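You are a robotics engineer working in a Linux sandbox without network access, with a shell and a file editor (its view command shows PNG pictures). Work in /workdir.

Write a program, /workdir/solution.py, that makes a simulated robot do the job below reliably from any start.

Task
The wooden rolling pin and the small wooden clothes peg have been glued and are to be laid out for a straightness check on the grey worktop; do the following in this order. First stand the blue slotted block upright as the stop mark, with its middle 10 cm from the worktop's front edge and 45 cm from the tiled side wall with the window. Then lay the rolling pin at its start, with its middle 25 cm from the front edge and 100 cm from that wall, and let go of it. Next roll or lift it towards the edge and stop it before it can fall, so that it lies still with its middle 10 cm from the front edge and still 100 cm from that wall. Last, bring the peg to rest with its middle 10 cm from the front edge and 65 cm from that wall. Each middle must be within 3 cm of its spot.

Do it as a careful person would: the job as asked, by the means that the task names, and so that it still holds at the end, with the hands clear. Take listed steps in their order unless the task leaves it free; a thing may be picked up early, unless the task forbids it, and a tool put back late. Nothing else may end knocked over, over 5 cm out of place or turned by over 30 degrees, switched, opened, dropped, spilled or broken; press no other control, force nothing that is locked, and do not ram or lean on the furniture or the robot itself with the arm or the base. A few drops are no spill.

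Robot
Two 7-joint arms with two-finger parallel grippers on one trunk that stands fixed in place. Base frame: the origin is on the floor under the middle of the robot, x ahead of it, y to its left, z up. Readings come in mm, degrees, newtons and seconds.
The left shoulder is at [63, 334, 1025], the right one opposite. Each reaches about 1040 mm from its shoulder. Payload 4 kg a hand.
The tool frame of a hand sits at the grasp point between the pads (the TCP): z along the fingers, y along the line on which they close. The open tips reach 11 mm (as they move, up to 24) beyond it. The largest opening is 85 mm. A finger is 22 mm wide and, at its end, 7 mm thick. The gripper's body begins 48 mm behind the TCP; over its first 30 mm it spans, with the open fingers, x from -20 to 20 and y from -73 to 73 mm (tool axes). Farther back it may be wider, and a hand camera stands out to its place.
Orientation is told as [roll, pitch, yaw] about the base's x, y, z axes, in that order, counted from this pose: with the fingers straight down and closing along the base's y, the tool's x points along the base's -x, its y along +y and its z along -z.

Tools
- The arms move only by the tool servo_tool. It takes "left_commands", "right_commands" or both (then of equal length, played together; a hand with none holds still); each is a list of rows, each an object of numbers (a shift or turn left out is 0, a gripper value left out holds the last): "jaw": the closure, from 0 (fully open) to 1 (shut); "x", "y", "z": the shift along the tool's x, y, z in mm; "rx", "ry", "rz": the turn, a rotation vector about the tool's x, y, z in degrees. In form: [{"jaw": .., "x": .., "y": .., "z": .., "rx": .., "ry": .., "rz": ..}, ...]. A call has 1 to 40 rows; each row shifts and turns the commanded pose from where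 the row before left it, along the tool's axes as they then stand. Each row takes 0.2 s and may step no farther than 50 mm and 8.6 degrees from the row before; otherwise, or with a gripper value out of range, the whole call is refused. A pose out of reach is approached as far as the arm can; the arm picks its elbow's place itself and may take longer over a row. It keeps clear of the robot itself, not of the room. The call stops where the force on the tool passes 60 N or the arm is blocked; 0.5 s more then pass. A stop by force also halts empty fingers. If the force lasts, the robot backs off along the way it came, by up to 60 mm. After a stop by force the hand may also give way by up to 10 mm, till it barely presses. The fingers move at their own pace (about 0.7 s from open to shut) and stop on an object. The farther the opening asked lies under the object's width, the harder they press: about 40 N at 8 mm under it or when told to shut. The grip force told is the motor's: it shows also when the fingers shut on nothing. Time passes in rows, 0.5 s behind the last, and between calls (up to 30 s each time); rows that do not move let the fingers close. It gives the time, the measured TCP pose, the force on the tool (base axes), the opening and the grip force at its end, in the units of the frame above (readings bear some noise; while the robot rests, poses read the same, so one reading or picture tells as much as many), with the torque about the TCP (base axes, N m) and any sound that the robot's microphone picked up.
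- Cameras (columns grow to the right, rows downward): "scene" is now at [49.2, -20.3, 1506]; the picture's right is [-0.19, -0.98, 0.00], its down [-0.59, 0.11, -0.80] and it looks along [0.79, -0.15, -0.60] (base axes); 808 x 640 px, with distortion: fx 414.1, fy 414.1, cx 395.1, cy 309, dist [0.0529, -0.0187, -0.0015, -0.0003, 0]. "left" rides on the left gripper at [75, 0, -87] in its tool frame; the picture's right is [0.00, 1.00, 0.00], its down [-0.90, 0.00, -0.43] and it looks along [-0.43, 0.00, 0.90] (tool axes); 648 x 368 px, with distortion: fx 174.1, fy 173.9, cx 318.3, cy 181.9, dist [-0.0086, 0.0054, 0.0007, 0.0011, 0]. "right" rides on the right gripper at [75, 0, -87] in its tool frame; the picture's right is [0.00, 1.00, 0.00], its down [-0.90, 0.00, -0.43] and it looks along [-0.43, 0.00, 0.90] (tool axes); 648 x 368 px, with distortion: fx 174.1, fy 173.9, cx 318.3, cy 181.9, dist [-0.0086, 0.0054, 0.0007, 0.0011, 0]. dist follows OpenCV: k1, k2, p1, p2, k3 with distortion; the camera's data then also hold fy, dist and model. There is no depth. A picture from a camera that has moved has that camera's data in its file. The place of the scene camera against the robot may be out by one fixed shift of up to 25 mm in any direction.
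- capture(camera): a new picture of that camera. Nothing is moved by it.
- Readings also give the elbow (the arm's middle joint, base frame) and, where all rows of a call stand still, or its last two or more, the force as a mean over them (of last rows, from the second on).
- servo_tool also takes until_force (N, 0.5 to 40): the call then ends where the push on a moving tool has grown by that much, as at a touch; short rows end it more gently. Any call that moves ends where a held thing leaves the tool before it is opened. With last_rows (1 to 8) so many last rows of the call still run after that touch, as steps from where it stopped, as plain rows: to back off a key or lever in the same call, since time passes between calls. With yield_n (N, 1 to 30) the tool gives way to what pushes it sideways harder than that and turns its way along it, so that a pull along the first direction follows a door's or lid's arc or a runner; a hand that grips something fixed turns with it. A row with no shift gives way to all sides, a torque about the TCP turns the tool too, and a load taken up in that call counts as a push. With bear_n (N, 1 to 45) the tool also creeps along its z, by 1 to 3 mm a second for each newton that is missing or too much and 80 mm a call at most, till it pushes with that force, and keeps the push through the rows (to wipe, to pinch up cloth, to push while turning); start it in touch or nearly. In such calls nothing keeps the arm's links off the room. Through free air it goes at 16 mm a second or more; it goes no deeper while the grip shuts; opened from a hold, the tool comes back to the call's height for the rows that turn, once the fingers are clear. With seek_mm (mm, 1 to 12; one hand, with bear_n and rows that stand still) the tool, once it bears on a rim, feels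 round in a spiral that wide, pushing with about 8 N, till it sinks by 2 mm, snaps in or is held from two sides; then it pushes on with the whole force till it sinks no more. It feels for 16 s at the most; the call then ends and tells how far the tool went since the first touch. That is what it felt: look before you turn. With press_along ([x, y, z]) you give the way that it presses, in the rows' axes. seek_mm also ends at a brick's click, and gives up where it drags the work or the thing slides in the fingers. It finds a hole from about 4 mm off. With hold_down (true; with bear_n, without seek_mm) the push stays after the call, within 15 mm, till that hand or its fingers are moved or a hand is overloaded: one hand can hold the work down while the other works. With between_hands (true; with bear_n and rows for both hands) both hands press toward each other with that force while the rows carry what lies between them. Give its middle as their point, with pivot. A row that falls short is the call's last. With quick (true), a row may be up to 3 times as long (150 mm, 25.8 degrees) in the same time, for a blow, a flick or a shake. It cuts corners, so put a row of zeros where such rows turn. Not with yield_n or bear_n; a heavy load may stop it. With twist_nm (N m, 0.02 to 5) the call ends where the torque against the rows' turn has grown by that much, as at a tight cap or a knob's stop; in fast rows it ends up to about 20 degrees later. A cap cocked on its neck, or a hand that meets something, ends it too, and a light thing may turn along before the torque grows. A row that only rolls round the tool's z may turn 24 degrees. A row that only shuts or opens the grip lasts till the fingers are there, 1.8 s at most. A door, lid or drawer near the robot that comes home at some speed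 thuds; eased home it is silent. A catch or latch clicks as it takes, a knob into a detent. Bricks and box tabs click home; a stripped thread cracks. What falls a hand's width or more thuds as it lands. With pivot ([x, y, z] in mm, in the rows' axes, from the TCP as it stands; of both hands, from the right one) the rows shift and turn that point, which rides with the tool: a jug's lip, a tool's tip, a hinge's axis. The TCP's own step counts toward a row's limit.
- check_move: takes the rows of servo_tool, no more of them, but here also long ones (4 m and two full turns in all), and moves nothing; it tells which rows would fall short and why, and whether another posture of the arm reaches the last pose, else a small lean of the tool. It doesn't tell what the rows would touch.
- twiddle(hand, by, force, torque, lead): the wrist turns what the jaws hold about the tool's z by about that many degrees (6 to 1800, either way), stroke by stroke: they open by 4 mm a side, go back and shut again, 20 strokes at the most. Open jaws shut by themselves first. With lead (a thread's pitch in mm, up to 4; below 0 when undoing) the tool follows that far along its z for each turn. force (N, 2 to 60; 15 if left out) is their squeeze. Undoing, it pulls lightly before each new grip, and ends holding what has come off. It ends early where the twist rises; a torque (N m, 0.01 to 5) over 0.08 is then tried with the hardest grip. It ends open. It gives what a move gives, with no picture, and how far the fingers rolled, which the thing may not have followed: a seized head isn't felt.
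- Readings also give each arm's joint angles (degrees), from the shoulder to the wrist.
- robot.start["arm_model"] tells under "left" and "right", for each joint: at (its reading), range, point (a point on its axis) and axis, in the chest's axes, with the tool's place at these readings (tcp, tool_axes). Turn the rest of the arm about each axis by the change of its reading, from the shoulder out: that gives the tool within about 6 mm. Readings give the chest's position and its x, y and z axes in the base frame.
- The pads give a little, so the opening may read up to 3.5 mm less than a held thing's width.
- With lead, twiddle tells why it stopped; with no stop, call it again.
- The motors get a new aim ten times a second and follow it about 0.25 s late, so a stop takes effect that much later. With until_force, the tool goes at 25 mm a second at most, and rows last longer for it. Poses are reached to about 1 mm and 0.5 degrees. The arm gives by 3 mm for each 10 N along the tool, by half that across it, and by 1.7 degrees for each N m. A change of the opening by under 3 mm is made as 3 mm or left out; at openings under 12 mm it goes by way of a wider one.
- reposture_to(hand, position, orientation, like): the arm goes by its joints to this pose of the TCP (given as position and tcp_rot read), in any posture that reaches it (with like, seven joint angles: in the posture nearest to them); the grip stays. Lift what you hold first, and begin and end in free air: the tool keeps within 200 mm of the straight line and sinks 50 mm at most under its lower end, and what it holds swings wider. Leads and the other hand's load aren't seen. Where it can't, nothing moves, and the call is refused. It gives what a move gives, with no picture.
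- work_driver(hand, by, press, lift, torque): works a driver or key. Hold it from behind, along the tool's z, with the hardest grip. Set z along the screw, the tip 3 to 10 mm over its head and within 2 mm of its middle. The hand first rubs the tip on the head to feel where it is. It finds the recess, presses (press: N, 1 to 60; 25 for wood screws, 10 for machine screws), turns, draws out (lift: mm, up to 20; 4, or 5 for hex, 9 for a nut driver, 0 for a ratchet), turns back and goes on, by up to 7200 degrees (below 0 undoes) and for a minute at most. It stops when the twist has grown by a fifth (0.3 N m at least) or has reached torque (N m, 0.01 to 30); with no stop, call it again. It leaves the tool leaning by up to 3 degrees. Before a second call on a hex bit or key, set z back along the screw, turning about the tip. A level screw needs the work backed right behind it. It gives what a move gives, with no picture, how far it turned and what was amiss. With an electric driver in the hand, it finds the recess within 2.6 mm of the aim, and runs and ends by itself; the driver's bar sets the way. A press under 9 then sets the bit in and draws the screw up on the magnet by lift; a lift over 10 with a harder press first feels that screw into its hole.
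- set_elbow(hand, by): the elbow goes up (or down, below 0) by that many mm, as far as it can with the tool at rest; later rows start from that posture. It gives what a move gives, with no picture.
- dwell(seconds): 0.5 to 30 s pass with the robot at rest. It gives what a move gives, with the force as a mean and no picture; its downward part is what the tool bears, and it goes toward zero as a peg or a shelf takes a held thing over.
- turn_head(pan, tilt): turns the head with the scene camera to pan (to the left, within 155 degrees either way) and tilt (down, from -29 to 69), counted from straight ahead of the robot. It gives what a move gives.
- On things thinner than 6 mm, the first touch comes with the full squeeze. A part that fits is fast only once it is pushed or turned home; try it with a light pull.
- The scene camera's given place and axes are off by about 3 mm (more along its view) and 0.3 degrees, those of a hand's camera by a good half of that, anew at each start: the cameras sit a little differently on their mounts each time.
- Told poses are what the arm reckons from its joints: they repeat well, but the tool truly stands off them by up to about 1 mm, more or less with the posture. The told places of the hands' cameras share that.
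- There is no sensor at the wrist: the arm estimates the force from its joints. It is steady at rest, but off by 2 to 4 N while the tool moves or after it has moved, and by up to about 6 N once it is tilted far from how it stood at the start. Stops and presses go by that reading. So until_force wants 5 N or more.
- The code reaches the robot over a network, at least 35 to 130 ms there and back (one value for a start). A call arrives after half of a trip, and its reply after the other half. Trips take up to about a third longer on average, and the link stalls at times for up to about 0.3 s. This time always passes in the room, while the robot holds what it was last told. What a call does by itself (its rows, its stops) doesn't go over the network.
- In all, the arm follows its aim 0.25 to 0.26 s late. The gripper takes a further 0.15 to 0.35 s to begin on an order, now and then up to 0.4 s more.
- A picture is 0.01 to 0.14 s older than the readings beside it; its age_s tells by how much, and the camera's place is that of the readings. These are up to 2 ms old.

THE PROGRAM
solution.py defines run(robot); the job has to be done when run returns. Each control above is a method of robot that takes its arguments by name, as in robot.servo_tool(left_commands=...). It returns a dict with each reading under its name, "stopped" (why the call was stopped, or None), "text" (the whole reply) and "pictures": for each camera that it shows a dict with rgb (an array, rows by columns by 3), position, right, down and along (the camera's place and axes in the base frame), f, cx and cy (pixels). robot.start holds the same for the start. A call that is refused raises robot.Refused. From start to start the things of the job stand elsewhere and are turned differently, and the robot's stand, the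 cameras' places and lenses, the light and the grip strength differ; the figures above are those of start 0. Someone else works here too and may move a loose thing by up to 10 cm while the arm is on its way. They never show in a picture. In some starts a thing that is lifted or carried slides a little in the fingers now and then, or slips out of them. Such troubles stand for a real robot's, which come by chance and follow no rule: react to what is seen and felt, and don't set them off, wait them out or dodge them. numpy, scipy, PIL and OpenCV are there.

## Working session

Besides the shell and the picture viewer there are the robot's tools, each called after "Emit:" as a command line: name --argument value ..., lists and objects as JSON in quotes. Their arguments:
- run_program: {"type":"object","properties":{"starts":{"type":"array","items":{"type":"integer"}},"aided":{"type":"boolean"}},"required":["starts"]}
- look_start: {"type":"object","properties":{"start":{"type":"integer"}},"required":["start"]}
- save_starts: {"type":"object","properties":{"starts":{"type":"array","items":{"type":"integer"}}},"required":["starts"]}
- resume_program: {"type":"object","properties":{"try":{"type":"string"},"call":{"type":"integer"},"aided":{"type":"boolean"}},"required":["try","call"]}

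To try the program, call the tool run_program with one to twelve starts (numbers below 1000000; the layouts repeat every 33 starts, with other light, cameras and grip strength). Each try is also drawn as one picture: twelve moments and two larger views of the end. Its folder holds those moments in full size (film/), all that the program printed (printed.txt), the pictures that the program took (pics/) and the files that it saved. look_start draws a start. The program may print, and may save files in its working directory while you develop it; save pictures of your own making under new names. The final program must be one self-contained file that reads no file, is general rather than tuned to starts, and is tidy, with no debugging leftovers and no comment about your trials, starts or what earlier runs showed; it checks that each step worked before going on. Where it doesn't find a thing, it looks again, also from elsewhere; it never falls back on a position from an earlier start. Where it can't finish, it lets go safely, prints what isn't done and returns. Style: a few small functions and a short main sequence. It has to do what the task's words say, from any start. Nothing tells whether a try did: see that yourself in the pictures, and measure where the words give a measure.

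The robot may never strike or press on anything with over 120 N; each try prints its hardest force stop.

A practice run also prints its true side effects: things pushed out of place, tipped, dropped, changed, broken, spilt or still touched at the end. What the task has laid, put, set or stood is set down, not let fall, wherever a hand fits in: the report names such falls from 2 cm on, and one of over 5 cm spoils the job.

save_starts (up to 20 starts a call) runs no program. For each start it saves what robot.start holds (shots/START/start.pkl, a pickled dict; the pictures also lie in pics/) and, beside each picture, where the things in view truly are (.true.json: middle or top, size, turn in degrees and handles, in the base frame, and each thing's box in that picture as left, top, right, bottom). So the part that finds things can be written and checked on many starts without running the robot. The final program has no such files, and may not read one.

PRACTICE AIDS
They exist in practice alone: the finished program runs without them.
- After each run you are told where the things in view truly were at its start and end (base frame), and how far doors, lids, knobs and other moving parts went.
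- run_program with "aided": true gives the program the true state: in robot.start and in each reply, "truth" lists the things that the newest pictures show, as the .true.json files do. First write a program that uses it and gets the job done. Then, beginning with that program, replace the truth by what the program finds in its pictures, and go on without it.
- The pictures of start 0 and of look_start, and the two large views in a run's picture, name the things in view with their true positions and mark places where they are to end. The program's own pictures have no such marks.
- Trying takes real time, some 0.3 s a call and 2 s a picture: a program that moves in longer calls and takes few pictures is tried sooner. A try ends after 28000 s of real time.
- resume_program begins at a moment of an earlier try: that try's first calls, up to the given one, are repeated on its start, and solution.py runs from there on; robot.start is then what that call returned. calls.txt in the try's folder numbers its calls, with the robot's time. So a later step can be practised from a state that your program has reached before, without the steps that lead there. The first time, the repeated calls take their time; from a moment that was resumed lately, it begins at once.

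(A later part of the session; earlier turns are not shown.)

```bash
cd /workdir && ls && ls runs | tail -20 && cat build.sh && wc -l dev/p*.py && cat runs/011_start68/printed.txt && cat runs/011_start68/log.txt | head -150
```

```text
build.sh
dev
lg.sh
mont.py
pics
runs
shots
solution.py
start0
tab.py
truth.py
010_start25
010_start26
010_start27
010_start28
010_start29
010_start30
010_start31
010_start32
011_start66
011_start67
011_start68
011_start69
011_start70
011_start71
011_start72
011_start73
011_start74
011_start75
011_start76
011_start77
#!/bin/bash
cd /workdir
cat dev/p1_head.py dev/p2_see.py dev/p3_things.py dev/p4_plan.py dev/p5_act.py > solution.py
[ "$1" = dev ] && cat dev/log.py >> solution.py
python3 -c "import solution" && wc -l solution.py
  110 dev/p1_head.py
   98 dev/p2_see.py
  118 dev/p3_things.py
  191 dev/p4_plan.py
  296 dev/p5_act.py
  302 dev/p5_old.py
 1115 total
Trying again, as the peg is not where it was expected.
Trying again, as the peg is not where it was expected.
Trying again, as the peg is not where it was expected.
Trying again, as the peg is not where it was expected.
Done.
1 t=7.3 reposture_to l 0 [450.0 335.2 1380.2] [-0 45 180] F [1.3 -1.1 -2.1] w 85.2 g 0.1 q [0 -13 1 72 -0 77 1]   
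2 t=15.6 reposture_to r 0 [450.4 -334.8 1300.2] [-0 45 180] F [1.8 2.2 0.7] w 85.2 g 0.0 q [0 -18 1 90 -0 62 1]   
3 capture right
4 capture left
5 t=17.8 servo_tool r 5 [372.4 -336.0 1219.9] [0 30 -180] F [1.8 0.2 0.1] w 85.2 g 0.0 q [0 -21 2 98 -0 73 2]   
6 capture right
7 t=21.9 servo_tool r 15 [540.4 -536.5 1228.6] [0 74 135] F [1.2 0.4 -0.2] w 85.2 g 0.1 q [-102 -26 -73 116 65 6 -92]   
8 capture right
9 t=23.6 servo_tool r 5 [649.2 -536.7 1240.6] [-0 76 135] F [-1.8 1.1 0.6] w 85.2 g 0.0 q [-130 -26 -105 99 61 14 -91]   
10 capture right
11 t=25.4 servo_tool r 6 [579.4 -536.4 1350.2] [0 75 136] F [-0.3 -1.1 0.4] w 85.2 g 0.1 q [-107 -2 -102 92 67 41 -76]   
12 capture right
== SURVEY [0.1 394.6 -1102.5] {'block': '[844 -787 0]', 'rolling pin': '[745 -89 180]', 'peg': '[809 -453 180]'}
== MOVE block right tilt 75 grip [12 0 122] [844 -787 0] -> [496 -651 0] lift 10 stops 2
13 t=38.5 reposture_to r 0 [739.5 -786.9 1239.7] [-0 75 180] F [1.0 -0.2 0.1] w 85.2 g 0.0 q [-51 42 -2 52 -72 50 82] armgap 425 elz 1338  
14 t=39.3 servo_tool r 1 [739.5 -786.6 1240.2] [0 75 180] F [0.9 -0.3 0.0] w 85.2 g 0.0 q [-51 42 -2 52 -72 50 82] armgap 426 elz 1338  
15 capture right
      block true [840 -785 1013] yaw -90.0 tilt 0 seen [839 -786 1] ov 0.99 iv 0.69 err [-0.9 -0.9]
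      rolli true [744 -99 948] yaw 0.0 tilt 0 seen [745 -89 180] ov 0.91 iv 0.21 err [1.4 10.5]
      peg   true [806 -466 927] yaw -90.0 tilt 0
16 t=42.5 servo_tool r 10 [734.8 -787.2 1072.7] [-1 75 -180] F [1.6 -0.1 2.1] w 85.2 g 0.1 q [-56 50 -10 68 -88 45 114] armgap 353 elz 1298  
17 capture right
      block true [840 -785 1013] yaw -90.0 tilt 0 seen [840 -785 0] ov 0.97 iv 1.00 err [-0.2 -0.2]
      rolli true [744 -99 948] yaw 0.0 tilt 0
      peg   true [806 -466 927] yaw -90.0 tilt 0 seen [805 -468 179] ov 0.91 iv 1.00 err [-1.1 -2.4]
!! Trying again, as the peg is not where it was expected.
18 capture right
      block true [840 -785 1013] yaw -90.0 tilt 0 seen [841 -785 0] ov 0.97 iv 1.00 err [1.2 -0.2]
      rolli true [744 -99 948] yaw 0.0 tilt 0
      peg   true [806 -466 927] yaw -90.0 tilt 0 seen [805 -469 179] ov 0.91 iv 1.00 err [-1.1 -3.1]
== MOVE block right tilt 75 grip [12 0 122] [841 -785 0] -> [496 -651 0] lift 10 stops 2
19 t=46.2 servo_tool r 7 [734.6 -786.3 1240.3] [-1 75 -180] F [2.3 1.5 1.3] w 85.2 g 0.0 q [-52 42 -2 51 -72 52 82] armgap 428 elz 1337  
20 t=47.0 reposture_to r 0 [737.9 -785.7 1239.8] [0 75 -180] F [2.1 -0.6 -0.1] w 85.2 g 0.1 q [-51 42 -2 52 -72 50 82] armgap 425 elz 1339  
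21 t=47.8 servo_tool r 1 [737.6 -785.5 1240.1] [0 75 -180] F [1.9 -0.9 -0.1] w 85.2 g 0.0 q [-51 42 -2 52 -72 50 82] armgap 425 elz 1340  
22 capture right
      block true [840 -785 1013] yaw -90.0 tilt 0 seen [840 -786 0] ov 0.98 iv 0.70 err [0.4 -1.0]
      rolli true [744 -99 948] yaw 0.0 tilt 0 seen [745 -89 180] ov 0.91 iv 0.22 err [1.4 10.5]
      peg   true [806 -466 927] yaw -90.0 tilt 0
23 t=51.0 servo_tool r 10 [735.6 -786.2 1072.6] [-1 75 179] F [0.9 0.9 1.6] w 85.2 g 0.0 q [-55 49 -10 70 -89 44 114] armgap 354 elz 1300  
24 capture right
      block true [840 -785 1013] yaw -90.0 tilt 0 seen [840 -785 0] ov 0.98 iv 1.00 err [0.4 -0.3]
      rolli true [744 -99 948] yaw 0.0 tilt 0
      peg   true [806 -466 927] yaw -90.0 tilt 0 seen [804 -469 179] ov 0.90 iv 1.00 err [-1.8 -3.1]
25 t=54.2 servo_tool r 8 [775.4 -785.0 1063.0] [0 75 -180] F [2.2 0.5 0.7] w 85.2 g 0.1 q [-52 53 -9 63 -88 42 112] armgap 313 elz 1278  
26 capture right
      block true [840 -785 1013] yaw -90.0 tilt 0 seen [839 -785 0] ov 0.98 iv 0.86 err [-1.1 -0.3]
      rolli true [744 -99 948] yaw 0.0 tilt 0
      peg   true [806 -466 927] yaw -90.0 tilt 0 seen [805 -470 180] ov 0.92 iv 1.00 err [-1.0 -3.8]
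27 t=57.3 servo_tool r 8 [812.3 -785.3 1052.1] [0 75 -180] F [-0.4 2.4 1.4] w 85.2 g 0.0 q [-48 58 -8 56 -86 40 108] armgap 274 elz 1251  
28 capture right
      block true [840 -785 1013] yaw -90.0 tilt 0 seen [839 -785 0] ov 0.97 iv 0.73 err [-1.1 -0.3]
      rolli true [744 -99 948] yaw 0.0 tilt 0
      peg   true [806 -466 927] yaw -90.0 tilt 0 seen [804 -471 180] ov 0.94 iv 0.47 err [-1.8 -4.6]
29 t=60.5 servo_tool r 8 [850.8 -785.7 1041.9] [0 75 -180] F [2.4 1.3 -0.9] w 85.2 g 0.2 q [-45 63 -6 46 -83 39 101] armgap 235 elz 1219  
30 capture right
      block true [840 -785 1013] yaw -90.0 tilt 0 seen [838 -785 1] ov 0.97 iv 0.50 err [-1.9 -0.3]
      rolli true [744 -99 948] yaw 0.0 tilt 0
      peg   true [806 -466 927] yaw -90.0 tilt 0
31 t=63.0 servo_tool r 1 [850.8 -785.6 1042.0] [0 75 -179] F [1.7 0.6 0.1] w 67.9 g 22.4 q [-45 63 -6 46 -83 39 101] armgap 234 elz 1219  
32 t=64.5 servo_tool r 4 [851.1 -785.1 1051.3] [-1 75 180] F [0.5 0.7 -4.4] w 67.9 g 21.8 q [-45 62 -5 44 -81 40 97] armgap 238 elz 1221  
33 t=71.3 servo_tool r 31 [508.3 -651.9 1051.8] [1 75 -179] F [2.0 -0.3 -3.9] w 67.9 g 21.8 q [-74 28 -12 121 -102 59 150] armgap 500 elz 1398  
34 t=72.2 servo_tool r 2 [509.2 -651.5 1051.1] [1 75 -179] F [2.1 -0.1 -3.8] w 67.9 g 21.5 q [-74 28 -12 121 -103 59 150] armgap 500 elz 1398  
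35 t=74.4 servo_tool r 8 [509.3 -651.6 1042.3] [0 75 180] F [2.2 0.6 2.8] w 67.9 g 21.5 q [-74 29 -12 122 -104 59 152] armgap 234 elz 1393  
36 t=76.6 servo_tool r 1 [509.2 -651.5 1042.4] [0 75 180] F [1.7 1.1 0.0] w 85.2 g 0.1 q [-74 29 -12 122 -104 59 152] armgap 234 elz 1393  
37 t=78.1 dwell r 0 [509.2 -651.5 1042.3] [0 75 180] F [1.6 1.0 -0.1] w 85.2 g 0.1 q [-74 29 -12 122 -104 59 152] armgap 234 elz 1393  
38 t=80.9 servo_tool r 11 [392.8 -650.5 1070.5] [0 75 180] F [2.7 0.4 0.3] w 85.2 g 0.1 q [-88 22 -4 126 -87 72 147] armgap 351 elz 1416  
39 capture right
      block true [499 -652 1013] yaw -91.0 tilt 0 seen [499 -652 -1] ov 0.98 iv 1.00 err [-0.3 0.5]
      rolli true [744 -99 948] yaw 0.0 tilt 0 seen [741 -95 180] ov 0.75 iv 0.91 err [-2.7 3.6]
      peg   true [806 -466 927] yaw -90.0 tilt 0 seen [804 -465 179] ov 0.81 iv 1.00 err [-1.8 1.4]
== MOVE rolling pin right tilt 35 grip [-4 0 33] [741 -95 360] -> [645 -101 360] lift 10 stops 2
40 t=84.4 servo_tool r 8 [393.9 -650.8 1240.1] [0 75 180] F [1.6 2.0 0.3] w 85.2 g 0.0 q [-86 5 -2 109 -78 78 111] armgap 426 elz 1444  
41 t=92.3 reposture_to r 0 [668.3 -95.6 1240.1] [0 35 -180] F [0.8 -1.9 0.8] w 85.2 g 0.0 q [29 27 1 46 15 76 -27] armgap 429 elz 1400  
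42 t=93.5 servo_tool r 1 [668.2 -95.5 1240.1] [0 35 -180] F [0.8 -2.1 0.7] w 80.4 g 0.0 q [29 27 1 46 15 76 -27] armgap 429 elz 1400  
43 capture right
      block true [499 -652 1013] yaw -91.0 tilt 0 seen [499 -652 -1] ov 0.91 iv 0.44 err [-0.3 0.5]
      rolli true [744 -99 948] yaw 0.0 tilt 0 seen [747 -99 180] ov 0.95 iv 0.99 err [3.3 -0.1]
      peg   true [806 -466 927] yaw -90.0 tilt 0 seen [810 -467 180] ov 0.79 iv 1.00 err [4.2 -0.9]
44 t=97.1 servo_tool r 12 [674.4 -98.8 1051.4] [0 35 -180] F [1.7 -0.3 3.5] w 80.4 g 0.1 q [30 27 4 80 20 43 -38] armgap 429 elz 1398  
45 capture right
      block true [499 -652 1013] yaw -91.0 tilt 0
      rolli true [744 -99 948] yaw 0.0 tilt 0 seen [746 -98 180] ov 0.97 iv 0.85 err [1.8 0.6]
      peg   true [806 -466 927] yaw -90.0 tilt 0 seen [809 -468 180] ov 0.85 iv 1.00 err [2.7 -1.6]
46 t=100.0 servo_tool r 8 [695.5 -98.8 1018.4] [0 35 -180] F [0.6 -0.4 1.0] w 80.4 g 0.1 q [29 31 4 80 20 39 -38] armgap 429 elz 1384  
47 capture right
      block true [499 -652 1013] yaw -91.0 tilt 0
      rolli true [744 -99 948] yaw 0.0 tilt 0 seen [747 -99 180] ov 0.97 iv 0.71 err [2.6 -0.1]
      peg   true [806 -466 927] yaw -90.0 tilt 0 seen [809 -468 180] ov 0.88 iv 1.00 err [2.7 -2.3]
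48 t=103.0 servo_tool r 8 [719.3 -98.7 985.8] [-0 35 180] F [2.6 -0.8 1.4] w 80.4 g 0.0 q [28 36 5 78 20 35 -39] armgap 428 elz 1366  
49 capture right
      block true [499 -652 1013] yaw -91.0 tilt 0
      rolli true [744 -99 948] yaw 0.0 tilt 0 seen [748 -99 180] ov 0.97 iv 0.54 err [4.1 -0.1]
      peg   true [806 -466 927] yaw -90.0 tilt 0
50 t=106.0 servo_tool r 8 [743.9 -98.9 952.8] [0 35 -180] F [2.2 -0.3 2.4] w 80.4 g 0.0 q [27 41 4 75 20 33 -37] armgap 425 elz 1344  
51 capture right
      block true [499 -652 1013] yaw -91.0 tilt 0
      rolli true [744 -99 948] yaw 0.0 tilt 0 seen [748 -99 180] ov 0.98 iv 0.45 err [4.1 -0.1]
      peg   true [806 -466 927] yaw -90.0 tilt 0
52 t=108.2 servo_tool r 1 [743.8 -98.9 952.7] [0 35 -180] F [2.2 -0.5 1.9] w 55.2 g 21.2 q [27 41 4 75 20 33 -37] armgap 425 elz 1344  
53 t=109.7 servo_tool r 4 [743.5 -98.8 963.3] [0 35 180] F [2.3 0.1 -3.1] w 55.2 g 22.0 q [27 40 4 74 19 35 -37] armgap 425 elz 1347  
54 t=112.2 servo_tool r 10 [640.9 -102.2 962.7] [0 35 -180] F [1.6 -0.5 -4.9] w 55.2 g 21.5 q [36 29 10 95 24 27 -47] armgap 429 elz 1392  
55 t=113.2 servo_tool r 2 [640.6 -101.6 962.9] [-0 35 -180] F [1.0 -0.6 -4.2] w 55.2 g 21.8 q [37 29 11 96 24 26 -48] armgap 429 elz 1393  
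56 t=115.8 servo_tool r 9 [641.0 -100.7 952.8] [0 35 -180] F [1.9 -1.2 -0.1] w 55.2 g 22.3 q [38 30 12 97 25 24 -49] armgap 429 elz 1390 STOP stopped in row 9 (right hand): the force on the tool changed by as much as was asked; the commanded pose now lies on the row's line, as far along as the tool got 
57 t=117.2 servo_tool r 1 [641.0 -100.7 952.9] [0 35 -180] F [1.9 -0.5 1.7] w 79.9 g 0.1 q [38 30 12 97 25 24 -49] armgap 429 elz 1390  
58 t=118.7 dwell r 0 [641.0 -100.7 952.8] [0 35 -180] F [1.8 -0.4 1.7] w 79.9 g 0.0 q [38 30 12 97 25 24 -49] armgap 429 elz 1390  
59 t=121.5 servo_tool r 11 [571.4 -101.2 1051.1] [0 35 -180] F [1.7 -0.6 0.2] w 79.9 g 0.0 q [43 16 11 98 25 38 -48] armgap 429 elz 1429  
60 capture right
      block true [499 -652 1013] yaw -91.0 tilt 0
      rolli true [641 -101 948] yaw 0.0 tilt 0 seen [643 -101 0] ov 0.97 iv 0.84 err [1.7 0.2]
      peg   true [806 -466 927] yaw -90.0 tilt 0 seen [811 -468 181] ov 0.83 iv 1.00 err [4.9 -2.3]
== MOVE rolling pin left tilt 35 grip [-4 0 33] [643 -101 0] -> [495 -101 -90] lift 10 stops 2
61 t=124.8 servo_tool r 8 [571.2 -101.8 1239.6] [0 35 -180] F [1.9 -0.7 -0.9] w 79.9 g 0.1 q [40 13 8 67 17 71 -34] armgap 429 elz 1435  
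62 t=127.3 reposture_to r 0 [449.6 -335.2 1299.7] [0 45 -180] F [2.2 0.5 1.0] w 79.9 g 0.0 q [0 -18 1 91 -1 62 1] armgap 429 elz 1425  
63 t=130.4 reposture_to l 0 [569.8 -101.5 1239.6] [0 35 -179] F [0.2 0.2 -2.6] w 85.2 g 0.0 q [53 40 3 23 24 94 -45] armgap 500 elz 1349  
64 t=131.6 servo_tool l 1 [569.6 -100.9 1240.1] [0 35 -179] F [0.9 0.4 -2.0] w 80.4 g 0.0 q [53 39 3 25 24 93 -45] armgap 500 elz 1354  
65 capture left
      block true [499 -652 1013] yaw -91.0 tilt 0 seen [503 -638 1] ov 0.91 iv 0.58 err [4.4 13.9]
      rolli true [641 -101 948] yaw 0.0 tilt 0 seen [640 -96 1] ov 0.95 iv 0.97 err [-1.3 5.4]
      peg   true [806 -466 927] yaw -90.0 tilt 0 seen [805 -453 180] ov 0.83 iv 1.00 err [-1.5 13.3]
!! Trying again, as the peg is not where it was expected.
66 capture left
      block true [499 -652 1013] yaw -91.0 tilt 0 seen [503 -639 1] ov 0.92 iv 0.58 err [4.4 13.2]
      rolli true [641 -101 948] yaw 0.0 tilt 0 seen [640 -96 0] ov 0.96 iv 0.98 err [-0.5 5.4]
      peg   true [806 -466 927] yaw -90.0 tilt 0 seen [804 -453 180] ov 0.82 iv 1.00 err [-2.2 13.3]
== MOVE rolling pin left tilt 30 grip [-4 0 33] [640 -96 0] -> [495 -101 -90] lift 10 stops 2
67 t=134.9 reposture_to l 0 [540.6 -53.2 1240.5] [0 30 -180] F [1.4 -0.5 -3.0] w 80.4 g 0.0 q [50 30 2 37 22 92 -45] armgap 500 elz 1388  
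68 t=135.7 servo_tool l 1 [540.8 -53.4 1240.1] [0 30 -180] F [1.2 -0.2 -2.8] w 80.4 g 0.0 q [50 30 2 37 22 92 -45] armgap 500 elz 1387  
69 capture left
      block true [499 -652 1013] yaw -91.0 tilt 0 seen [503 -638 2] ov 0.93 iv 0.48 err [4.4 14.0]
      rolli true [641 -101 948] yaw 0.0 tilt 0 seen [641 -96 1] ov 0.94 iv 1.00 err [0.3 5.4]
      peg   true [806 -466 927] yaw -90.0 tilt 0 seen [804 -452 180] ov 0.81 iv 1.00 err [-2.2 14.1]
70 t=139.2 servo_tool l 12 [577.1 -96.0 1056.4] [0 30 -179] F [0.2 1.6 -0.1] w 80.4 g 0.0 q [50 36 0 61 25 65 -58] armgap 500 elz 1364  
71 capture left
      block true [499 -652 1013] yaw -91.0 tilt 0
      rolli true [641 -101 948] yaw 0.0 tilt 0 seen [637 -96 0] ov 0.96 iv 0.87 err [-4.1 4.7]
      peg   true [806 -466 927] yaw -90.0 tilt 0 seen [802 -449 181] ov 0.89 iv 1.00 err [-4.4 17.1]
72 t=142.1 servo_tool l 8 [592.7 -95.8 1022.5] [0 30 -180] F [0.2 0.6 -1.2] w 80.4 g 0.0 q [48 39 0 63 25 60 -58] armgap 497 elz 1353  
73 capture left
      block true [499 -652 1013] yaw -91.0 tilt 0
      rolli true [641 -101 948] yaw 0.0 tilt 0 seen [637 -96 1] ov 0.97 iv 0.76 err [-4.1 4.7]
      peg   true [806 -466 927] yaw -90.0 tilt 0 seen [802 -447 181] ov 0.91 iv 1.00 err [-4.4 19.4]
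74 t=145.1 servo_tool l 8 [613.3 -97.1 987.8] [0 30 -180] F [0.4 -0.5 -1.3] w 80.4 g 0.1 q [47 42 0 63 25 57 -58] armgap 482 elz 1337  
75 capture left
      block true [499 -652 1013] yaw -91.0 tilt 0
      rolli true [641 -101 948] yaw 0.0 tilt 0 seen [637 -96 0] ov 0.95 iv 0.60 err [-4.1 4.7]
      peg   true [806 -466 927] yaw -90.0 tilt 0
76 t=148.1 servo_tool l 8 [633.7 -96.1 952.7] [0 30 -180] F [1.1 -0.4 -0.1] w 80.4 g 0.0 q [46 45 1 63 26 52 -58] armgap 473 elz 1321  
77 capture left
      block true [499 -652 1013] yaw -91.0 tilt 0
      rolli true [641 -101 948] yaw 0.0 tilt 0 seen [635 -96 0] ov 0.94 iv 0.47 err [-5.6 4.7]
```

```bash
cd /workdir && cat dev/p1_head.py dev/p2_see.py dev/p3_things.py
```

```text
"""Lays out the slotted block, the rolling pin and the peg on the worktop.

Lengths are in mm and angles in degrees. The place of a thing is (x, y, yaw) in the base frame.
Everything is found with the two hand cameras.
"""
from collections import namedtuple
from dataclasses import dataclass
from itertools import product

import cv2
import numpy as np
from scipy.spatial.distance import cdist
from scipy.spatial.transform import Rotation

TOP = 920.0                       # height of the worktop
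UP = np.array([0.0, 0.0, 1.0])


class Trouble(Exception):
    """A step did not work."""


# ---------------------------------------------------------------- geometry

def heading(angle):
    return np.array([np.cos(np.radians(angle)), np.sin(np.radians(angle)), 0.0])


def yawed(angle):
    return np.column_stack([heading(angle), heading(angle + 90), UP])


def wrapped(angle, period=360):
    return (angle + period / 2) % period - period / 2


def placed(points, place):
    """Points of a thing's own frame in the base frame."""
    return np.asarray(points) @ yawed(place[2]).T + [place[0], place[1], TOP]


def distance(a, b):
    return np.hypot(a[0] - b[0], a[1] - b[1])


class Worktop(namedtuple("Worktop", "angle edge wall")):
    """The direction from the front edge inwards, and the offsets of edge and side wall."""

    def point(self, from_edge, from_wall, z=TOP):
        return yawed(self.angle) @ [self.edge + from_edge, self.wall + from_wall, z]

    def measure(self, points):
        """Distances of points from the front edge and from the wall."""
        flat = np.asarray(points)[..., :2] @ yawed(self.angle)[:2, :2]
        return flat[..., 0] - self.edge, flat[..., 1] - self.wall


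# ---------------------------------------------------------------- the things

@dataclass(eq=False)
class Thing:
    name: str
    parts: list          # convex pieces of its shape, as points; x runs along it
    balls: np.ndarray    # rows of (x, y, z, radius) that fill it, for clearances
    width: float
    height: float
    period: float        # the turn after which it is the same again
    tint: float          # how much redder than the worktop it looks
    overlap: float       # how well its silhouette has to fit to find it in a new place
    in_view: float       # and how much of it has to show


def rod(height, rings):
    """Outline points of a lying round piece, from (x, radius) pairs."""
    around = np.radians(np.arange(0, 360, 22.5))
    return np.array([(x, r * np.cos(a), height + r * np.sin(a)) for x, r in rings for a in around])


def beads(height, first, last, radius):
    count = int((last - first) / radius * 1.5) + 2
    return [(x, 0, height, radius) for x in np.linspace(first, last, count)]


def make_block():
    profile = np.array([(-68, 0), (68, 0), (68, 166), (22, 186)], float)
    corners = np.array([(x, y, z) for x, z in profile for y in (-34, 34)])
    balls = [(x, y, z, 2) for z in np.linspace(2, 184, 14) for y in np.linspace(-32, 32, 5)
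             for x in np.linspace(-66 + z * 90 / 186, 66, 8)]
    return Thing("block", [corners], np.array(balls), 68, 186, 360, -0.6, 0.87, 0.8)


def make_pin():
    barrel = rod(27.5, [(-130, 24), (-126, 27.5), (126, 27.5), (130, 24)])
    handles = [rod(27.5, [(130 * s, 10), (180 * s, 14), (202 * s, 13), (210 * s, 7)]) for s in (-1, 1)]
    balls = beads(27.5, -115, 115, 28) + beads(27.5, -197, -140, 14) + beads(27.5, 140, 197, 14)
    return Thing("rolling pin", [barrel] + handles, np.array(balls), 55, 55, 180, 0.55, 0.7, 0.6)


def make_peg():
    body = rod(6.7, [(-42, 4), (-38, 6.7), (38, 6.7), (42, 4)])
    return Thing("peg", [body], np.array(beads(6.7, -36, 36, 7)), 13, 13.5, 180, 0.28, 0.65, 0.6)


THINGS = BLOCK, PIN, PEG = make_block(), make_pin(), make_peg()


def same_place(thing, a, b):
    return distance(a, b) < 15 and abs(wrapped(a[2] - b[2], thing.period)) < 8


# ---------------------------------------------------------------- seeing

class Picture:
    """A hand camera's picture, with the ray of each pixel and the pixels that the fingers leave free."""

    def __init__(self, shot, opening):
        self.rgb = shot["rgb"].astype(np.float32)
        self.eye = np.array(shot["position"], float)
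        self.axes = np.array([shot["right"], shot["down"], shot["along"]], float)
        self.lens = np.array([[shot["f"], 0, shot["cx"]], [0, shot.get("fy", shot["f"]), shot["cy"]], [0, 0, 1]])
        self.dist = np.array(shot.get("dist", np.zeros(5)), float)
        rows, columns = self.rgb.shape[:2]
        pixels = np.dstack(np.meshgrid(np.arange(columns), np.arange(rows))).astype(float)
        flat = cv2.undistortPoints(pixels.reshape(-1, 1, 2), self.lens, self.dist).reshape(rows, columns, 2)
        self.rays = flat @ self.axes[:2] + self.axes[2]
        side, down = np.abs(flat[..., 0]), flat[..., 1]
        between_fingers = (side < opening / 270 - 0.02) & (down < 0.54)
        self.free = (down < 0.05) | (side > 0.6 + down) | between_fingers

    def project(self, points):
        """Pixels of points; those behind the camera fall far outside the picture."""
        local = (points - self.eye) @ self.axes.T
        x, y = (np.clip(local[..., i] / np.maximum(local[..., 2], 1e-3), -3, 3) for i in (0, 1))
        k1, k2, p1, p2, k3 = self.dist
        r = np.minimum(x * x + y * y, 5)
        gain = 1 + r * (k1 + r * (k2 + r * k3))
        bent = np.stack([x * gain + 2 * p1 * x * y + p2 * (r + 2 * x * x),
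                         y * gain + 2 * p2 * x * y + p1 * (r + 2 * y * y)], -1)
        return bent * self.lens.diagonal()[:2] + self.lens[:2, 2]

    def on_level(self, z):
        """Where each pixel's ray meets the level z."""
        return self.eye + self.rays * ((z - self.eye[2]) / np.minimum(self.rays[..., 2:], -1e-3))

    def sample(self, image, points):
        pixels = self.project(points).astype(np.float32)
        return cv2.remap(image, pixels[..., 0], pixels[..., 1], cv2.INTER_LINEAR)


def blurred(image, sigma):
    return cv2.GaussianBlur(image, (0, 0), sigma)


def contour_points(picture):
    """The picture's contours, laid on the level of the worktop."""
    light = blurred(np.log(picture.rgb + 12), 1.0) * 1000
    dx, dy = (cv2.Sobel(light, cv2.CV_32F, *order).astype(np.int16) for order in ((1, 0), (0, 1)))
    contours = cv2.Canny(dx, dy, 200, 350, L2gradient=True) > 0
    points = picture.on_level(TOP)[contours & picture.free][:, :2]
    return points[np.hypot(*points.T) < 1400]


def find_edge(pictures):
    """The front edge: the long straight contour with a bare surface behind it. Gives (angle, offset)."""
    points = np.vstack([contour_points(picture) for picture in pictures])
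    offsets = np.arange(250, 900, 2.0)
    best = (0, 0, 0)
    for angle in np.arange(-70, 70, 0.25):
        count = np.histogram(points @ heading(angle)[:2], offsets)[0]
        on_line = np.convolve(count, np.ones(4), "valid")
        behind = np.lib.stride_tricks.sliding_window_view(on_line[6:], 40).max(axis=1)
        score = on_line[:len(behind)] - 2 * behind
        best = max(best, (score.max(), angle, offsets[score.argmax()] + 4))
    score, angle, offset = best
    if score < 60:
        raise Trouble("the worktop's front edge is not seen")
    for band in (5, 4, 3):
        across, along = (points @ yawed(angle)[:2, :2]).T
        near = np.abs(across - offset) < band
        slope, offset = np.polyfit(along[near], across[near], 1)
        angle -= np.degrees(slope)
    return angle, offset


def find_wall(pictures, angle, edge):
    """The side wall's offset: the plane on which the tile pattern of all the pictures coincides."""
    def pattern(picture):
        light = np.log(picture.rgb.mean(axis=2) + 8)
        return np.clip(blurred(light, 1.0) - blurred(light, 3.0), -0.03, 0.03) * picture.free

    patterns = [pattern(picture) for picture in pictures]
    along, z = np.meshgrid(edge + np.arange(-30, 560, 3.0), TOP + np.arange(20, 400, 3.0))
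    grid = along[..., None] * heading(angle) + z[..., None] * UP
    nearest = min(picture.eye @ heading(angle + 90) for picture in pictures)
    offsets = nearest - np.arange(150, 1000, 2.0)
    scores = []
    for offset in offsets:
        plane = grid + offset * heading(angle + 90)
        views = [picture.sample(image, plane).ravel() for picture, image in zip(pictures, patterns)]
        views = np.array([view / (np.linalg.norm(view) + 1e-6) for view in views])
        scores.append((views @ views.T)[np.triu_indices(len(views), 1)].mean())
    scores = np.array(scores)
    wall = offsets[scores.argmax()]
    if scores.max() < max(0.2, 1.3 * scores[np.abs(offsets - wall) > 80].max()):
        raise Trouble("the side wall is not seen")
    return wall


Sighting = namedtuple("Sighting", "place overlap in_view")


def tint_map(picture, worktop):
    """How much redder (above 0) or bluer each pixel is than the worktop around it."""
    colour = blurred(picture.rgb, 0.7) + 6
    tint = np.log(colour[..., 0] / colour[..., 2])
    from_edge, from_wall = worktop.measure(picture.on_level(TOP))
    surface = picture.free & (from_edge > 10) & (from_edge < 640) & (from_wall > 10) & (from_wall < 1110)
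    if surface.sum() < 2000:
        return np.zeros_like(tint)
    tint -= np.median(tint[surface])
    ground = 0
    for limit in (0.22, 0.1):
        bare = (surface & (np.abs(tint - ground) < limit)).astype(np.float32)
        ground = blurred(tint * bare, 12) / (blurred(bare, 12) + 0.01)
    return tint - ground


def outline(picture, thing, place, corner, shape, zoom=1):
    """The thing's silhouette in a window of the picture."""
    mask = np.zeros(shape, np.uint8)
    for part in thing.parts:
        pixels = (picture.project(placed(part, place)) - corner + 0.5) * zoom - 0.5
        cv2.fillConvexPoly(mask, cv2.convexHull(np.round(pixels * 16).astype(np.int32)), 1, cv2.LINE_8, 4)
    return mask


def fit_outline(picture, thing, place, likeness, known):
    """Shifts and turns the silhouette onto the thing's colour. Gives place, overlap and share in view."""
    pixels = picture.project(placed(np.vstack(thing.parts), place))
    margin = 10 + 0.25 * np.ptp(pixels, axis=0).max()
    corner = np.maximum(pixels.min(axis=0) - margin, -150).astype(int)
    size = np.minimum(pixels.max(axis=0) + margin, np.add(known.shape[::-1], 150)) - corner
    if size.min() < 5:
        return place, 0, 0
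    zoom = np.clip(350 / size.max(), 1, 5)
    shape = tuple((size[::-1] * zoom).astype(int))
    window = np.column_stack([np.eye(2) * zoom, (0.5 - corner) * zoom - 0.5])
    likeness, known = (cv2.warpAffine(image.astype(np.float32), window, shape[::-1]) for image in (likeness, known))
    weight = (2 * likeness - 1) * known

    def gain(trial):
        return weight[outline(picture, thing, trial, corner, shape, zoom) > 0].sum()

    place, best = np.array(place, float), gain(place)
    per_mm = np.degrees(1 / np.vstack(thing.parts)[:, 0].max())
    ways = [way for way in product((-1, 0, 1), repeat=3) if 0 < np.count_nonzero(way) < 3]
    for step in (12, 6, 3, 1.5, 0.7):
        for _ in range(10):
            trials = [place + step * (yawed(place[2]) @ way) * [1, 1, per_mm] for way in ways]
            gains = [gain(trial) for trial in trials]
            if max(gains) <= best:
                break
            place, best = trials[np.argmax(gains)], max(gains)
    inside = outline(picture, thing, place, corner, shape, zoom) > 0
    rim = ~inside & (cv2.distanceTransform((~inside).astype(np.uint8), cv2.DIST_L2, 3) < min(0.4 * margin, 14) * zoom)
    coloured = (likeness > 0.5) * known
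    overlap = coloured[inside].sum() / (known[inside].sum() + coloured[rim].sum() + 1)
    return place, overlap, known[inside].sum() / (inside.sum() + 1)


def likely_places(picture, thing, worktop, coloured):
    """First guesses, from the patches of the thing's colour that have about its size."""
    points = picture.on_level(TOP + thing.height / 2)
    patches, labels = cv2.connectedComponents((coloured & (worktop.measure(points)[1] < 1120)).astype(np.uint8))
    length = np.ptp(np.vstack(thing.parts)[:, 0])
    for label in range(1, patches):
        patch = points[labels == label][:, :2]
        middle = np.median(patch, axis=0)
        from_edge, from_wall = worktop.measure(middle)
        if len(patch) < 12 or not (0 < from_edge < 660 and from_wall > (30 if thing is BLOCK else 160)):
            continue
        spread, axes = np.linalg.eigh(np.cov(patch.T))
        if thing is BLOCK and len(patch) > 200:
            yield from ((*middle, worktop.angle + turn) for turn in range(0, 360, 60))
        elif thing is not BLOCK and 0.4 < np.sqrt(12 * spread[1]) / length < 1.6:
            yield (*middle, np.degrees(np.arctan2(axes[1, 1], axes[0, 1])))


def find_thing(picture, thing, worktop, tint, places):
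    """The best sighting of the thing in this picture, or None."""
    likeness = np.clip(tint / thing.tint, 0, 1)
    known = picture.free.copy()
    if thing is not BLOCK:
        # Wood can't be told behind the block or against the brown floor.
        known &= cv2.dilate((tint < BLOCK.tint / 2).astype(np.uint8), np.ones((3, 3))) == 0
        known &= worktop.measure(picture.on_level(TOP))[0] > 2
    if thing is PEG and PIN in places:
        known &= cv2.dilate(outline(picture, PIN, places[PIN], 0, known.shape), np.ones((9, 9))) == 0
    guesses = [places[thing]] if thing in places else []
    guesses += likely_places(picture, thing, worktop, known & (likeness > 0.5))
    best = None
    for guess in guesses:
        place, overlap, in_view = fit_outline(picture, thing, guess, likeness, known)
        if worktop.measure(place)[1] > 1115 or distance(place, places.get(thing, place)) > 170:
            continue
        if thing in places and same_place(thing, place, places[thing]):
            convincing = overlap > thing.overlap - 0.1 and in_view > 0.15
            place = place if in_view > 0.45 else places[thing]      # a glimpse only confirms the place
        else:
            convincing = overlap > thing.overlap and in_view > thing.in_view
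        if convincing and (best is None or overlap > best.overlap + 0.02):
            best = Sighting(place, overlap, in_view)
    return best


def find_things(picture, worktop, places):
    """Sightings of all the things that show in the picture; places tells where they were last seen."""
    tint = tint_map(picture, worktop)
    places, sightings = dict(places), {}
    for thing in THINGS:
        sighting = find_thing(picture, thing, worktop, tint, places)
        if sighting:
            sightings[thing], places[thing] = sighting, sighting.place
    return sightings
```

```bash
cd /workdir && cat dev/p4_plan.py; echo; echo -----------; cat dev/log.py
```

```text
# ---------------------------------------------------------------- planning

Pose = namedtuple("Pose", "position axes")
Plan = namedtuple("Plan", "hand grip start end lift stops")
SIDES = {"right": 1, "left": -1}
UPPER_ARM, FOREARM, WRIST_TO_TCP = 421.0, 314.0, 309.5
FINGERS_DOWN = np.diag([-1.0, 1.0, -1.0])
TRAVEL_HEIGHT = TOP + 320         # the hands travel above all the things
STAND_OFF = 120                   # the hand looks at a thing from this far before it goes in
OPENING = {BLOCK: 85, PIN: 80, PEG: 36}


def aimed(position, azimuth, tilt):
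    """A pose with the fingers tilted from straight down towards the azimuth, the camera on the upper side."""
    along = np.sin(np.radians(tilt)) * heading(azimuth) - np.cos(np.radians(tilt)) * UP
    across = heading(azimuth - 90)
    return Pose(np.array(position, float), np.column_stack([np.cross(across, along), across, along]))


def gripping(grip, place, lift=0):
    """The hand's pose for a grip that is given in the thing's own frame."""
    return Pose(placed(grip.position, place) + lift * UP, yawed(place[2]) @ grip.axes)


def held_place(grip, pose):
    """The place of a thing that the hand holds with this grip."""
    forward = (pose.axes @ grip.axes.T)[:, 0]
    yaw = np.degrees(np.arctan2(forward[1], forward[0]))
    return np.append((pose.position - yawed(yaw) @ grip.position)[:2], yaw)


def backed(pose, by):
    return Pose(pose.position - by * pose.axes[:, 2], pose.axes)


def shoulder(hand):
    return np.array([60.0, -335.0 * SIDES[hand], 1025.0])


def posture(hand, pose):
    """The seven joint angles that give this pose with the elbow up, or None if it is out of reach."""
    wrist = backed(pose, WRIST_TO_TCP).position - shoulder(hand)
    reach = np.linalg.norm(wrist)
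    if not 280 < reach < 722:
        return None
    swing = np.arctan2(wrist[1], wrist[0])
    lean = np.arccos(wrist[2] / reach) - np.arccos((UPPER_ARM**2 + reach**2 - FOREARM**2) / (2 * UPPER_ARM * reach))
    bend = np.arccos((reach**2 - UPPER_ARM**2 - FOREARM**2) / (2 * UPPER_ARM * FOREARM))
    turn = Rotation.from_euler("ZY", [swing, lean + bend]).as_matrix().T @ pose.axes * [-1, -1, 1]
    twist, flex, roll = np.degrees([np.arctan2(turn[1, 2], turn[0, 2]), np.arccos(np.clip(turn[2, 2], -1, 1)),
                                    np.arctan2(turn[2, 1], -turn[2, 0])])
    if abs(twist) + abs(roll) > 180:
        twist, flex, roll = wrapped(twist + 180), -flex, wrapped(roll + 180)
    if abs(flex) > 112 or max(abs(twist), abs(roll)) > 160:
        return None
    swing, lean, bend = np.degrees([swing, lean, bend])
    side = SIDES[hand]
    return np.array([side * swing, lean, 0, bend, -side * twist, flex, -side * roll])


def overhead(hand, pose):
    """A pose at travel height from which the hand can come straight down to this one, or None."""
    inwards = (shoulder(hand) - backed(pose, WRIST_TO_TCP).position) * [1, 1, 0]
    above = np.append(pose.position[:2], max(pose.position[2], TRAVEL_HEIGHT))
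    for share in (0, 0.1, 0.2, 0.3, 0.4, 0.5, -0.2, -0.4):
        high = Pose(above + share * inwards, pose.axes)
        if posture(hand, high) is not None:
            return high
    return None


def fingertip_reach(opening):
    """How far the fingertips stand beyond the TCP."""
    return np.sqrt(57.2**2 - (opening / 2 - 5.4)**2) - 32.5


def arm_balls(hand, pose, opening):
    """Balls that fill the gripper, its cameras, the wrist and the arm."""
    tip, half = fingertip_reach(opening), opening / 2
    balls = [(x, side * (half + 4), tip - back, 5) for side in (-1, 1) for x in (-6, 6) for back in (5, 15, 25, 35)]
    balls += [(x, side * y, z, 13) for side in (-1, 1) for x in (-7, 7)
              for y, z in ((half + 15, tip - 52), (45 + half / 3, -68), (half / 2 + 10, -62))]
    balls += [(0, side * 38, -85, 24) for side in (-1, 1)] + [(75, 0, -95, 32), (55, 0, -145, 45), (0, 0, -110, 40)]
    balls += [(0, 0, -back, 48) for back in np.linspace(150, WRIST_TO_TCP, 5)]
    balls = np.array(balls, float)
    balls[:, :3] = balls[:, :3] @ pose.axes.T + pose.position
    swing, lean = posture(hand, pose)[:2]
    elbow = shoulder(hand) + UPPER_ARM * aimed(UP, SIDES[hand] * swing, 180 - lean).axes[:, 2]
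    return np.vstack([balls, [(*point, 60) for point in np.linspace(balls[-1, :3], elbow, 7)[1:]]])


def thing_balls(thing, place, lift=0):
    return np.column_stack([placed(thing.balls[:, :3], place) + lift * UP, thing.balls[:, 3]])


def gap(balls, others):
    return (cdist(balls[:, :3], others[:, :3]) - balls[:, 3:] - others[:, 3]).min(initial=500)


def obstacles_for(thing, places):
    return np.vstack([np.empty((0, 4))] + [thing_balls(other, places[other]) for other in places if other is not thing])


def clearance(hand, poses, opening, obstacles, worktop):
    """The least room that the arm has in these poses; below 0 if it collides or can't reach."""
    if any(posture(hand, pose) is None for pose in poses):
        return -1
    balls = np.vstack([arm_balls(hand, pose, opening) for pose in poses])
    from_edge, from_wall = worktop.measure(balls)
    window_sill = np.where(from_edge < 0, 110, 0)
    return min(gap(balls, obstacles), (from_wall - window_sill - balls[:, 3]).min())


def way_in(hand, pose):
    """Poses from travel height down to the stand-off and on into the grip; empty if there is no such way."""
    stand_off = backed(pose, STAND_OFF)
    high = overhead(hand, stand_off) if posture(hand, pose) is not None else None
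    if high is None:
        return []
    descent = [Pose(point, pose.axes) for point in np.linspace(high.position, stand_off.position, 6)]
    return descent + [backed(pose, by) for by in np.linspace(STAND_OFF, 0, 7)[1:]]


def grips(thing):
    """Ways to hold the thing, in its own frame, each with a cost and the angle by which closing may turn it."""
    if thing is BLOCK:
        # From the sloping side, above the centre of mass; farther forward only where that is out of reach.
        for tilt, forward, skew in product((45, 55, 65, 75, 85), (0, 20, 40), (0, -11, 11)):
            cost = abs(tilt - 65) / 10 + forward + 4 * abs(skew)
            yield cost, aimed((12 - forward, 0, 122 - 1.4 * forward), 0, tilt), skew
    elif thing is PIN:
        # As deep as the gripper's body allows; off the middle only where that is out of reach.
        for tilt, off_middle in product((20, 30, 35, 40, 45), (0, 15, 30, 60, 90)):
            height = max(33, 59 - 48 * np.cos(np.radians(tilt)) + 20 * np.sin(np.radians(tilt)))
            yield abs(tilt - 35) / 5 + off_middle, aimed((-0.12 * tilt - off_middle, 0, height), 0, tilt), 0
    else:
        # With the fingertips just clear of the worktop.
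        for tilt, off_middle, skew in product((5, 20, 30, 40, 50, 60, 70), (0, -20, 20), (0, -15, 15, -30, 30)):
            height = 2.5 + fingertip_reach(13) * np.cos(np.radians(tilt)) + 11 * np.sin(np.radians(tilt))
            cost = abs(tilt - 15) / 3 + abs(off_middle) / 2 + skew**2 / 30
            yield cost, aimed((-0.22 * tilt - off_middle, 0, height), 0, tilt), skew


def stay_cost(hand, pose, opening, obstacles, worktop):
    """What it costs to go in to this pose: little room, a stretched arm and a straight wrist are dear."""
    poses = way_in(hand, pose)
    room = clearance(hand, poses, opening, obstacles, worktop) if poses else -1
    if room < 4:
        return np.inf
    joints = posture(hand, pose)
    return 2 * max(0, 25 - room) + max(0, 45 - joints[3]) / 2 + max(0, 25 - abs(joints[5])) / 4


def plan_route(thing, hand, grip, start, end, obstacles, worktop):
    """The lift and the places to pass, round the other things rather than over them; None if there is no way."""
    (u0, u1), (v0, v1) = worktop.measure([start, end])
    corners = [((u0 + u1) / 2, (v0 + v1) / 2), (u0, v1), (u1, v0)]
    corners += product((u0, (u0 + u1) / 2), (min(v0, v1) - 80, min(max(v0, v1) + 80, 1000)))
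    arrival = start[2] if thing is PIN else end[2]      # the long pin is turned only over its spot
    routes = []
    for lift, corner in product((10, 19), corners):
        stops = [start, np.append(worktop.point(*corner)[:2], (start[2] + arrival) / 2), np.append(end[:2], arrival), end]
        path = np.vstack([np.linspace(a, b, 2 + int(np.abs(b - a).max() / 15)) for a, b in zip(stops, stops[1:])])
        poses = [gripping(grip, place, lift) for place in path]
        rooms = [gap(thing_balls(thing, place, lift), obstacles) for place in path]
        room = min(*rooms, clearance(hand, poses, thing.width, obstacles, worktop))
        if room > 2:
            length = sum(distance(a, b) for a, b in zip(stops, stops[1:]))
            routes.append((length + 12 * lift + 20 * max(0, 20 - room), lift, stops[1 + (corner is corners[0]):]))
    return min(routes, key=lambda route: route[0])[1:] if routes else None


def plan_move(thing, places, spot, yaws, worktop, tried):
    """The best hand, grip and route to take the thing to the spot, with one of the yaws (best first), or None."""
    obstacles = obstacles_for(thing, places)
    moves = []
    for hand, (grip_cost, grip, skew), half_turn in product(SIDES, grips(thing), np.arange(0, 360, thing.period)):
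        start = places[thing] + [0, 0, half_turn + skew]
        cost = grip_cost + stay_cost(hand, gripping(grip, start), OPENING[thing], obstacles, worktop)
        cost += 4 * sum(plan.hand == hand and np.allclose(plan.grip.position, grip.position) for plan in tried)
        for rank, yaw in enumerate(yaws if cost < np.inf else []):
            turn = wrapped(yaw - start[2])
            end = np.array([spot[0], spot[1], start[2] + turn])
            if abs(turn) < 135 and gap(thing_balls(thing, end), obstacles) > 4:
                there = stay_cost(hand, gripping(grip, end), OPENING[thing], obstacles, worktop)
                moves.append((cost + there + 12 * rank, (hand, grip, start, end)))
    for cost, move in sorted(moves, key=lambda entry: entry[0])[:12]:
        route = cost < np.inf and plan_route(thing, *move, obstacles, worktop)
        if route:
            return Plan(*move, *route)
    return None

-----------


# ======== dev logging (not in the final file)
_run = run
_LOG = []
def _log(*a):
    with open('log.txt', 'a') as f:
        f.write(' '.join(str(x) for x in a) + '\n')
def _r(v, n=0):
    return '[' + ' '.join(f'{x:.{n}f}' for x in v) + ']'
class _Spy:
    def __init__(self, robot):
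        self.r = robot; self.start = robot.start; self.Refused = robot.Refused; self.n = 0; self.truth = {}; self.npic = 0
    def __getattr__(self, name):
        f = getattr(self.r, name)
        def g(**k):
            try:
                res = f(**k)
            except self.r.Refused as e:
                self.n += 1
                _log(self.n, name, 'REFUSED', e); raise
            self.n += 1
            if name == 'capture':
                self.truth = {t['name']: t for t in res.get('truth', [])}
                self.npic += 1
                _log(self.n, 'capture', k['camera'])
            else:
                h = k.get('hand') or ('left' if 'left_commands' in k else 'right' if 'right_commands' in k else _JOB[0].hand)
                rows = k.get(h + '_commands', [])
                gp = ''
                if _JOB and BLOCK in _JOB[0].places:
                    R = Rotation.from_euler('xyz', res[h + '_tcp_rot'], degrees=True).as_matrix() @ FINGERS_DOWN
                    el = np.array(res[h + '_elbow']); wr = np.array(res[h + '_position']) - 309.5 * R[:, 2]
                    b = np.array([(*p, 50) for p in np.vstack([np.linspace(shoulder(h), el, 10), np.linspace(el, wr, 10)])])
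                    gp = f'armgap {gap(b, thing_balls(BLOCK, _JOB[0].places[BLOCK])):.0f} elz {el[2]:.0f}'
                sound = [l for l in res['text'].split('\n') if 'sound' in l or 'heard' in l or 'thud' in l]
                _log(self.n, f"t={res['t']:.1f}", name, h[0], len(rows), _r(res[h + '_position'], 1), _r(res[h + '_tcp_rot']), 'F', _r(res[h + '_force'], 1),
                     'w', res[h + '_gripper_width'], 'g', res[h + '_grasp_force'], 'q', _r(res[h + '_joint angles']), gp, 'STOP ' + str(res['stopped']) if res['stopped'] else '', sound or '')
            return res
        return g
_JOB = []
_NAMES = {BLOCK: 'blue slotted block', PIN: 'rolling pin', PEG: 'wooden dolly peg'}
_init = Job.__init__
def _i(self, robot):
    _init(self, robot); _JOB[:] = [self]
Job.__init__ = _i
_look = Job.look
def _l(self):
    before = {t.name: list(p) for t, p in self.places.items()}
    s = _look(self); T = self.arms.robot.truth
    import json
    with open('looks.jsonl', 'a') as f:
        f.write(json.dumps(dict(call=self.arms.robot.n, pic=self.arms.robot.npic, hand=self.hand, opening=self.arms.opening(self.hand), worktop=list(self.worktop), before=before,
             tcp=list(self.arms.pose(self.hand).position), truth={n: T[n] for n in _NAMES.values() if n in T}, seen={t.name: [list(v.place), float(v.overlap), float(v.in_view)] for t, v in s.items()})) + '\n')
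    for th, n in _NAMES.items():
        t = T.get(n); o = f'      {th.name[:5]:5s}'
        if t:
            o += f" true {_r(t['centre'])} yaw {t.get('yaw')} tilt {t.get('tilt')}"
        if th in s:
            o += f' seen {_r(s[th].place)} ov {s[th].overlap:.2f} iv {s[th].in_view:.2f}'
            if t: o += f" err {_r(s[th].place[:2] - t['centre'][:2], 1)}"
        if t or th in s: _log(o)
    return s
Job.look = _l
_move = Job.move
def _m(self, thing, plan):
    _log('== MOVE', thing.name, plan.hand, 'tilt', round(np.degrees(np.arccos(-plan.grip.axes[2, 2]))), 'grip', _r(plan.grip.position), _r(plan.start), '->', _r(plan.end), 'lift', plan.lift, 'stops', len(plan.stops))
    return _move(self, thing, plan)
Job.move = _m
_sv = Job.survey
def _s(self):
    _sv(self); _log('== SURVEY', _r(self.worktop, 1), {t.name: _r(p) for t, p in self.places.items()})
Job.survey = _s
_print = print
def print(*a):
    _print(*a); _log('!!', *a)
def run(robot):
    _run(_Spy(robot))
```

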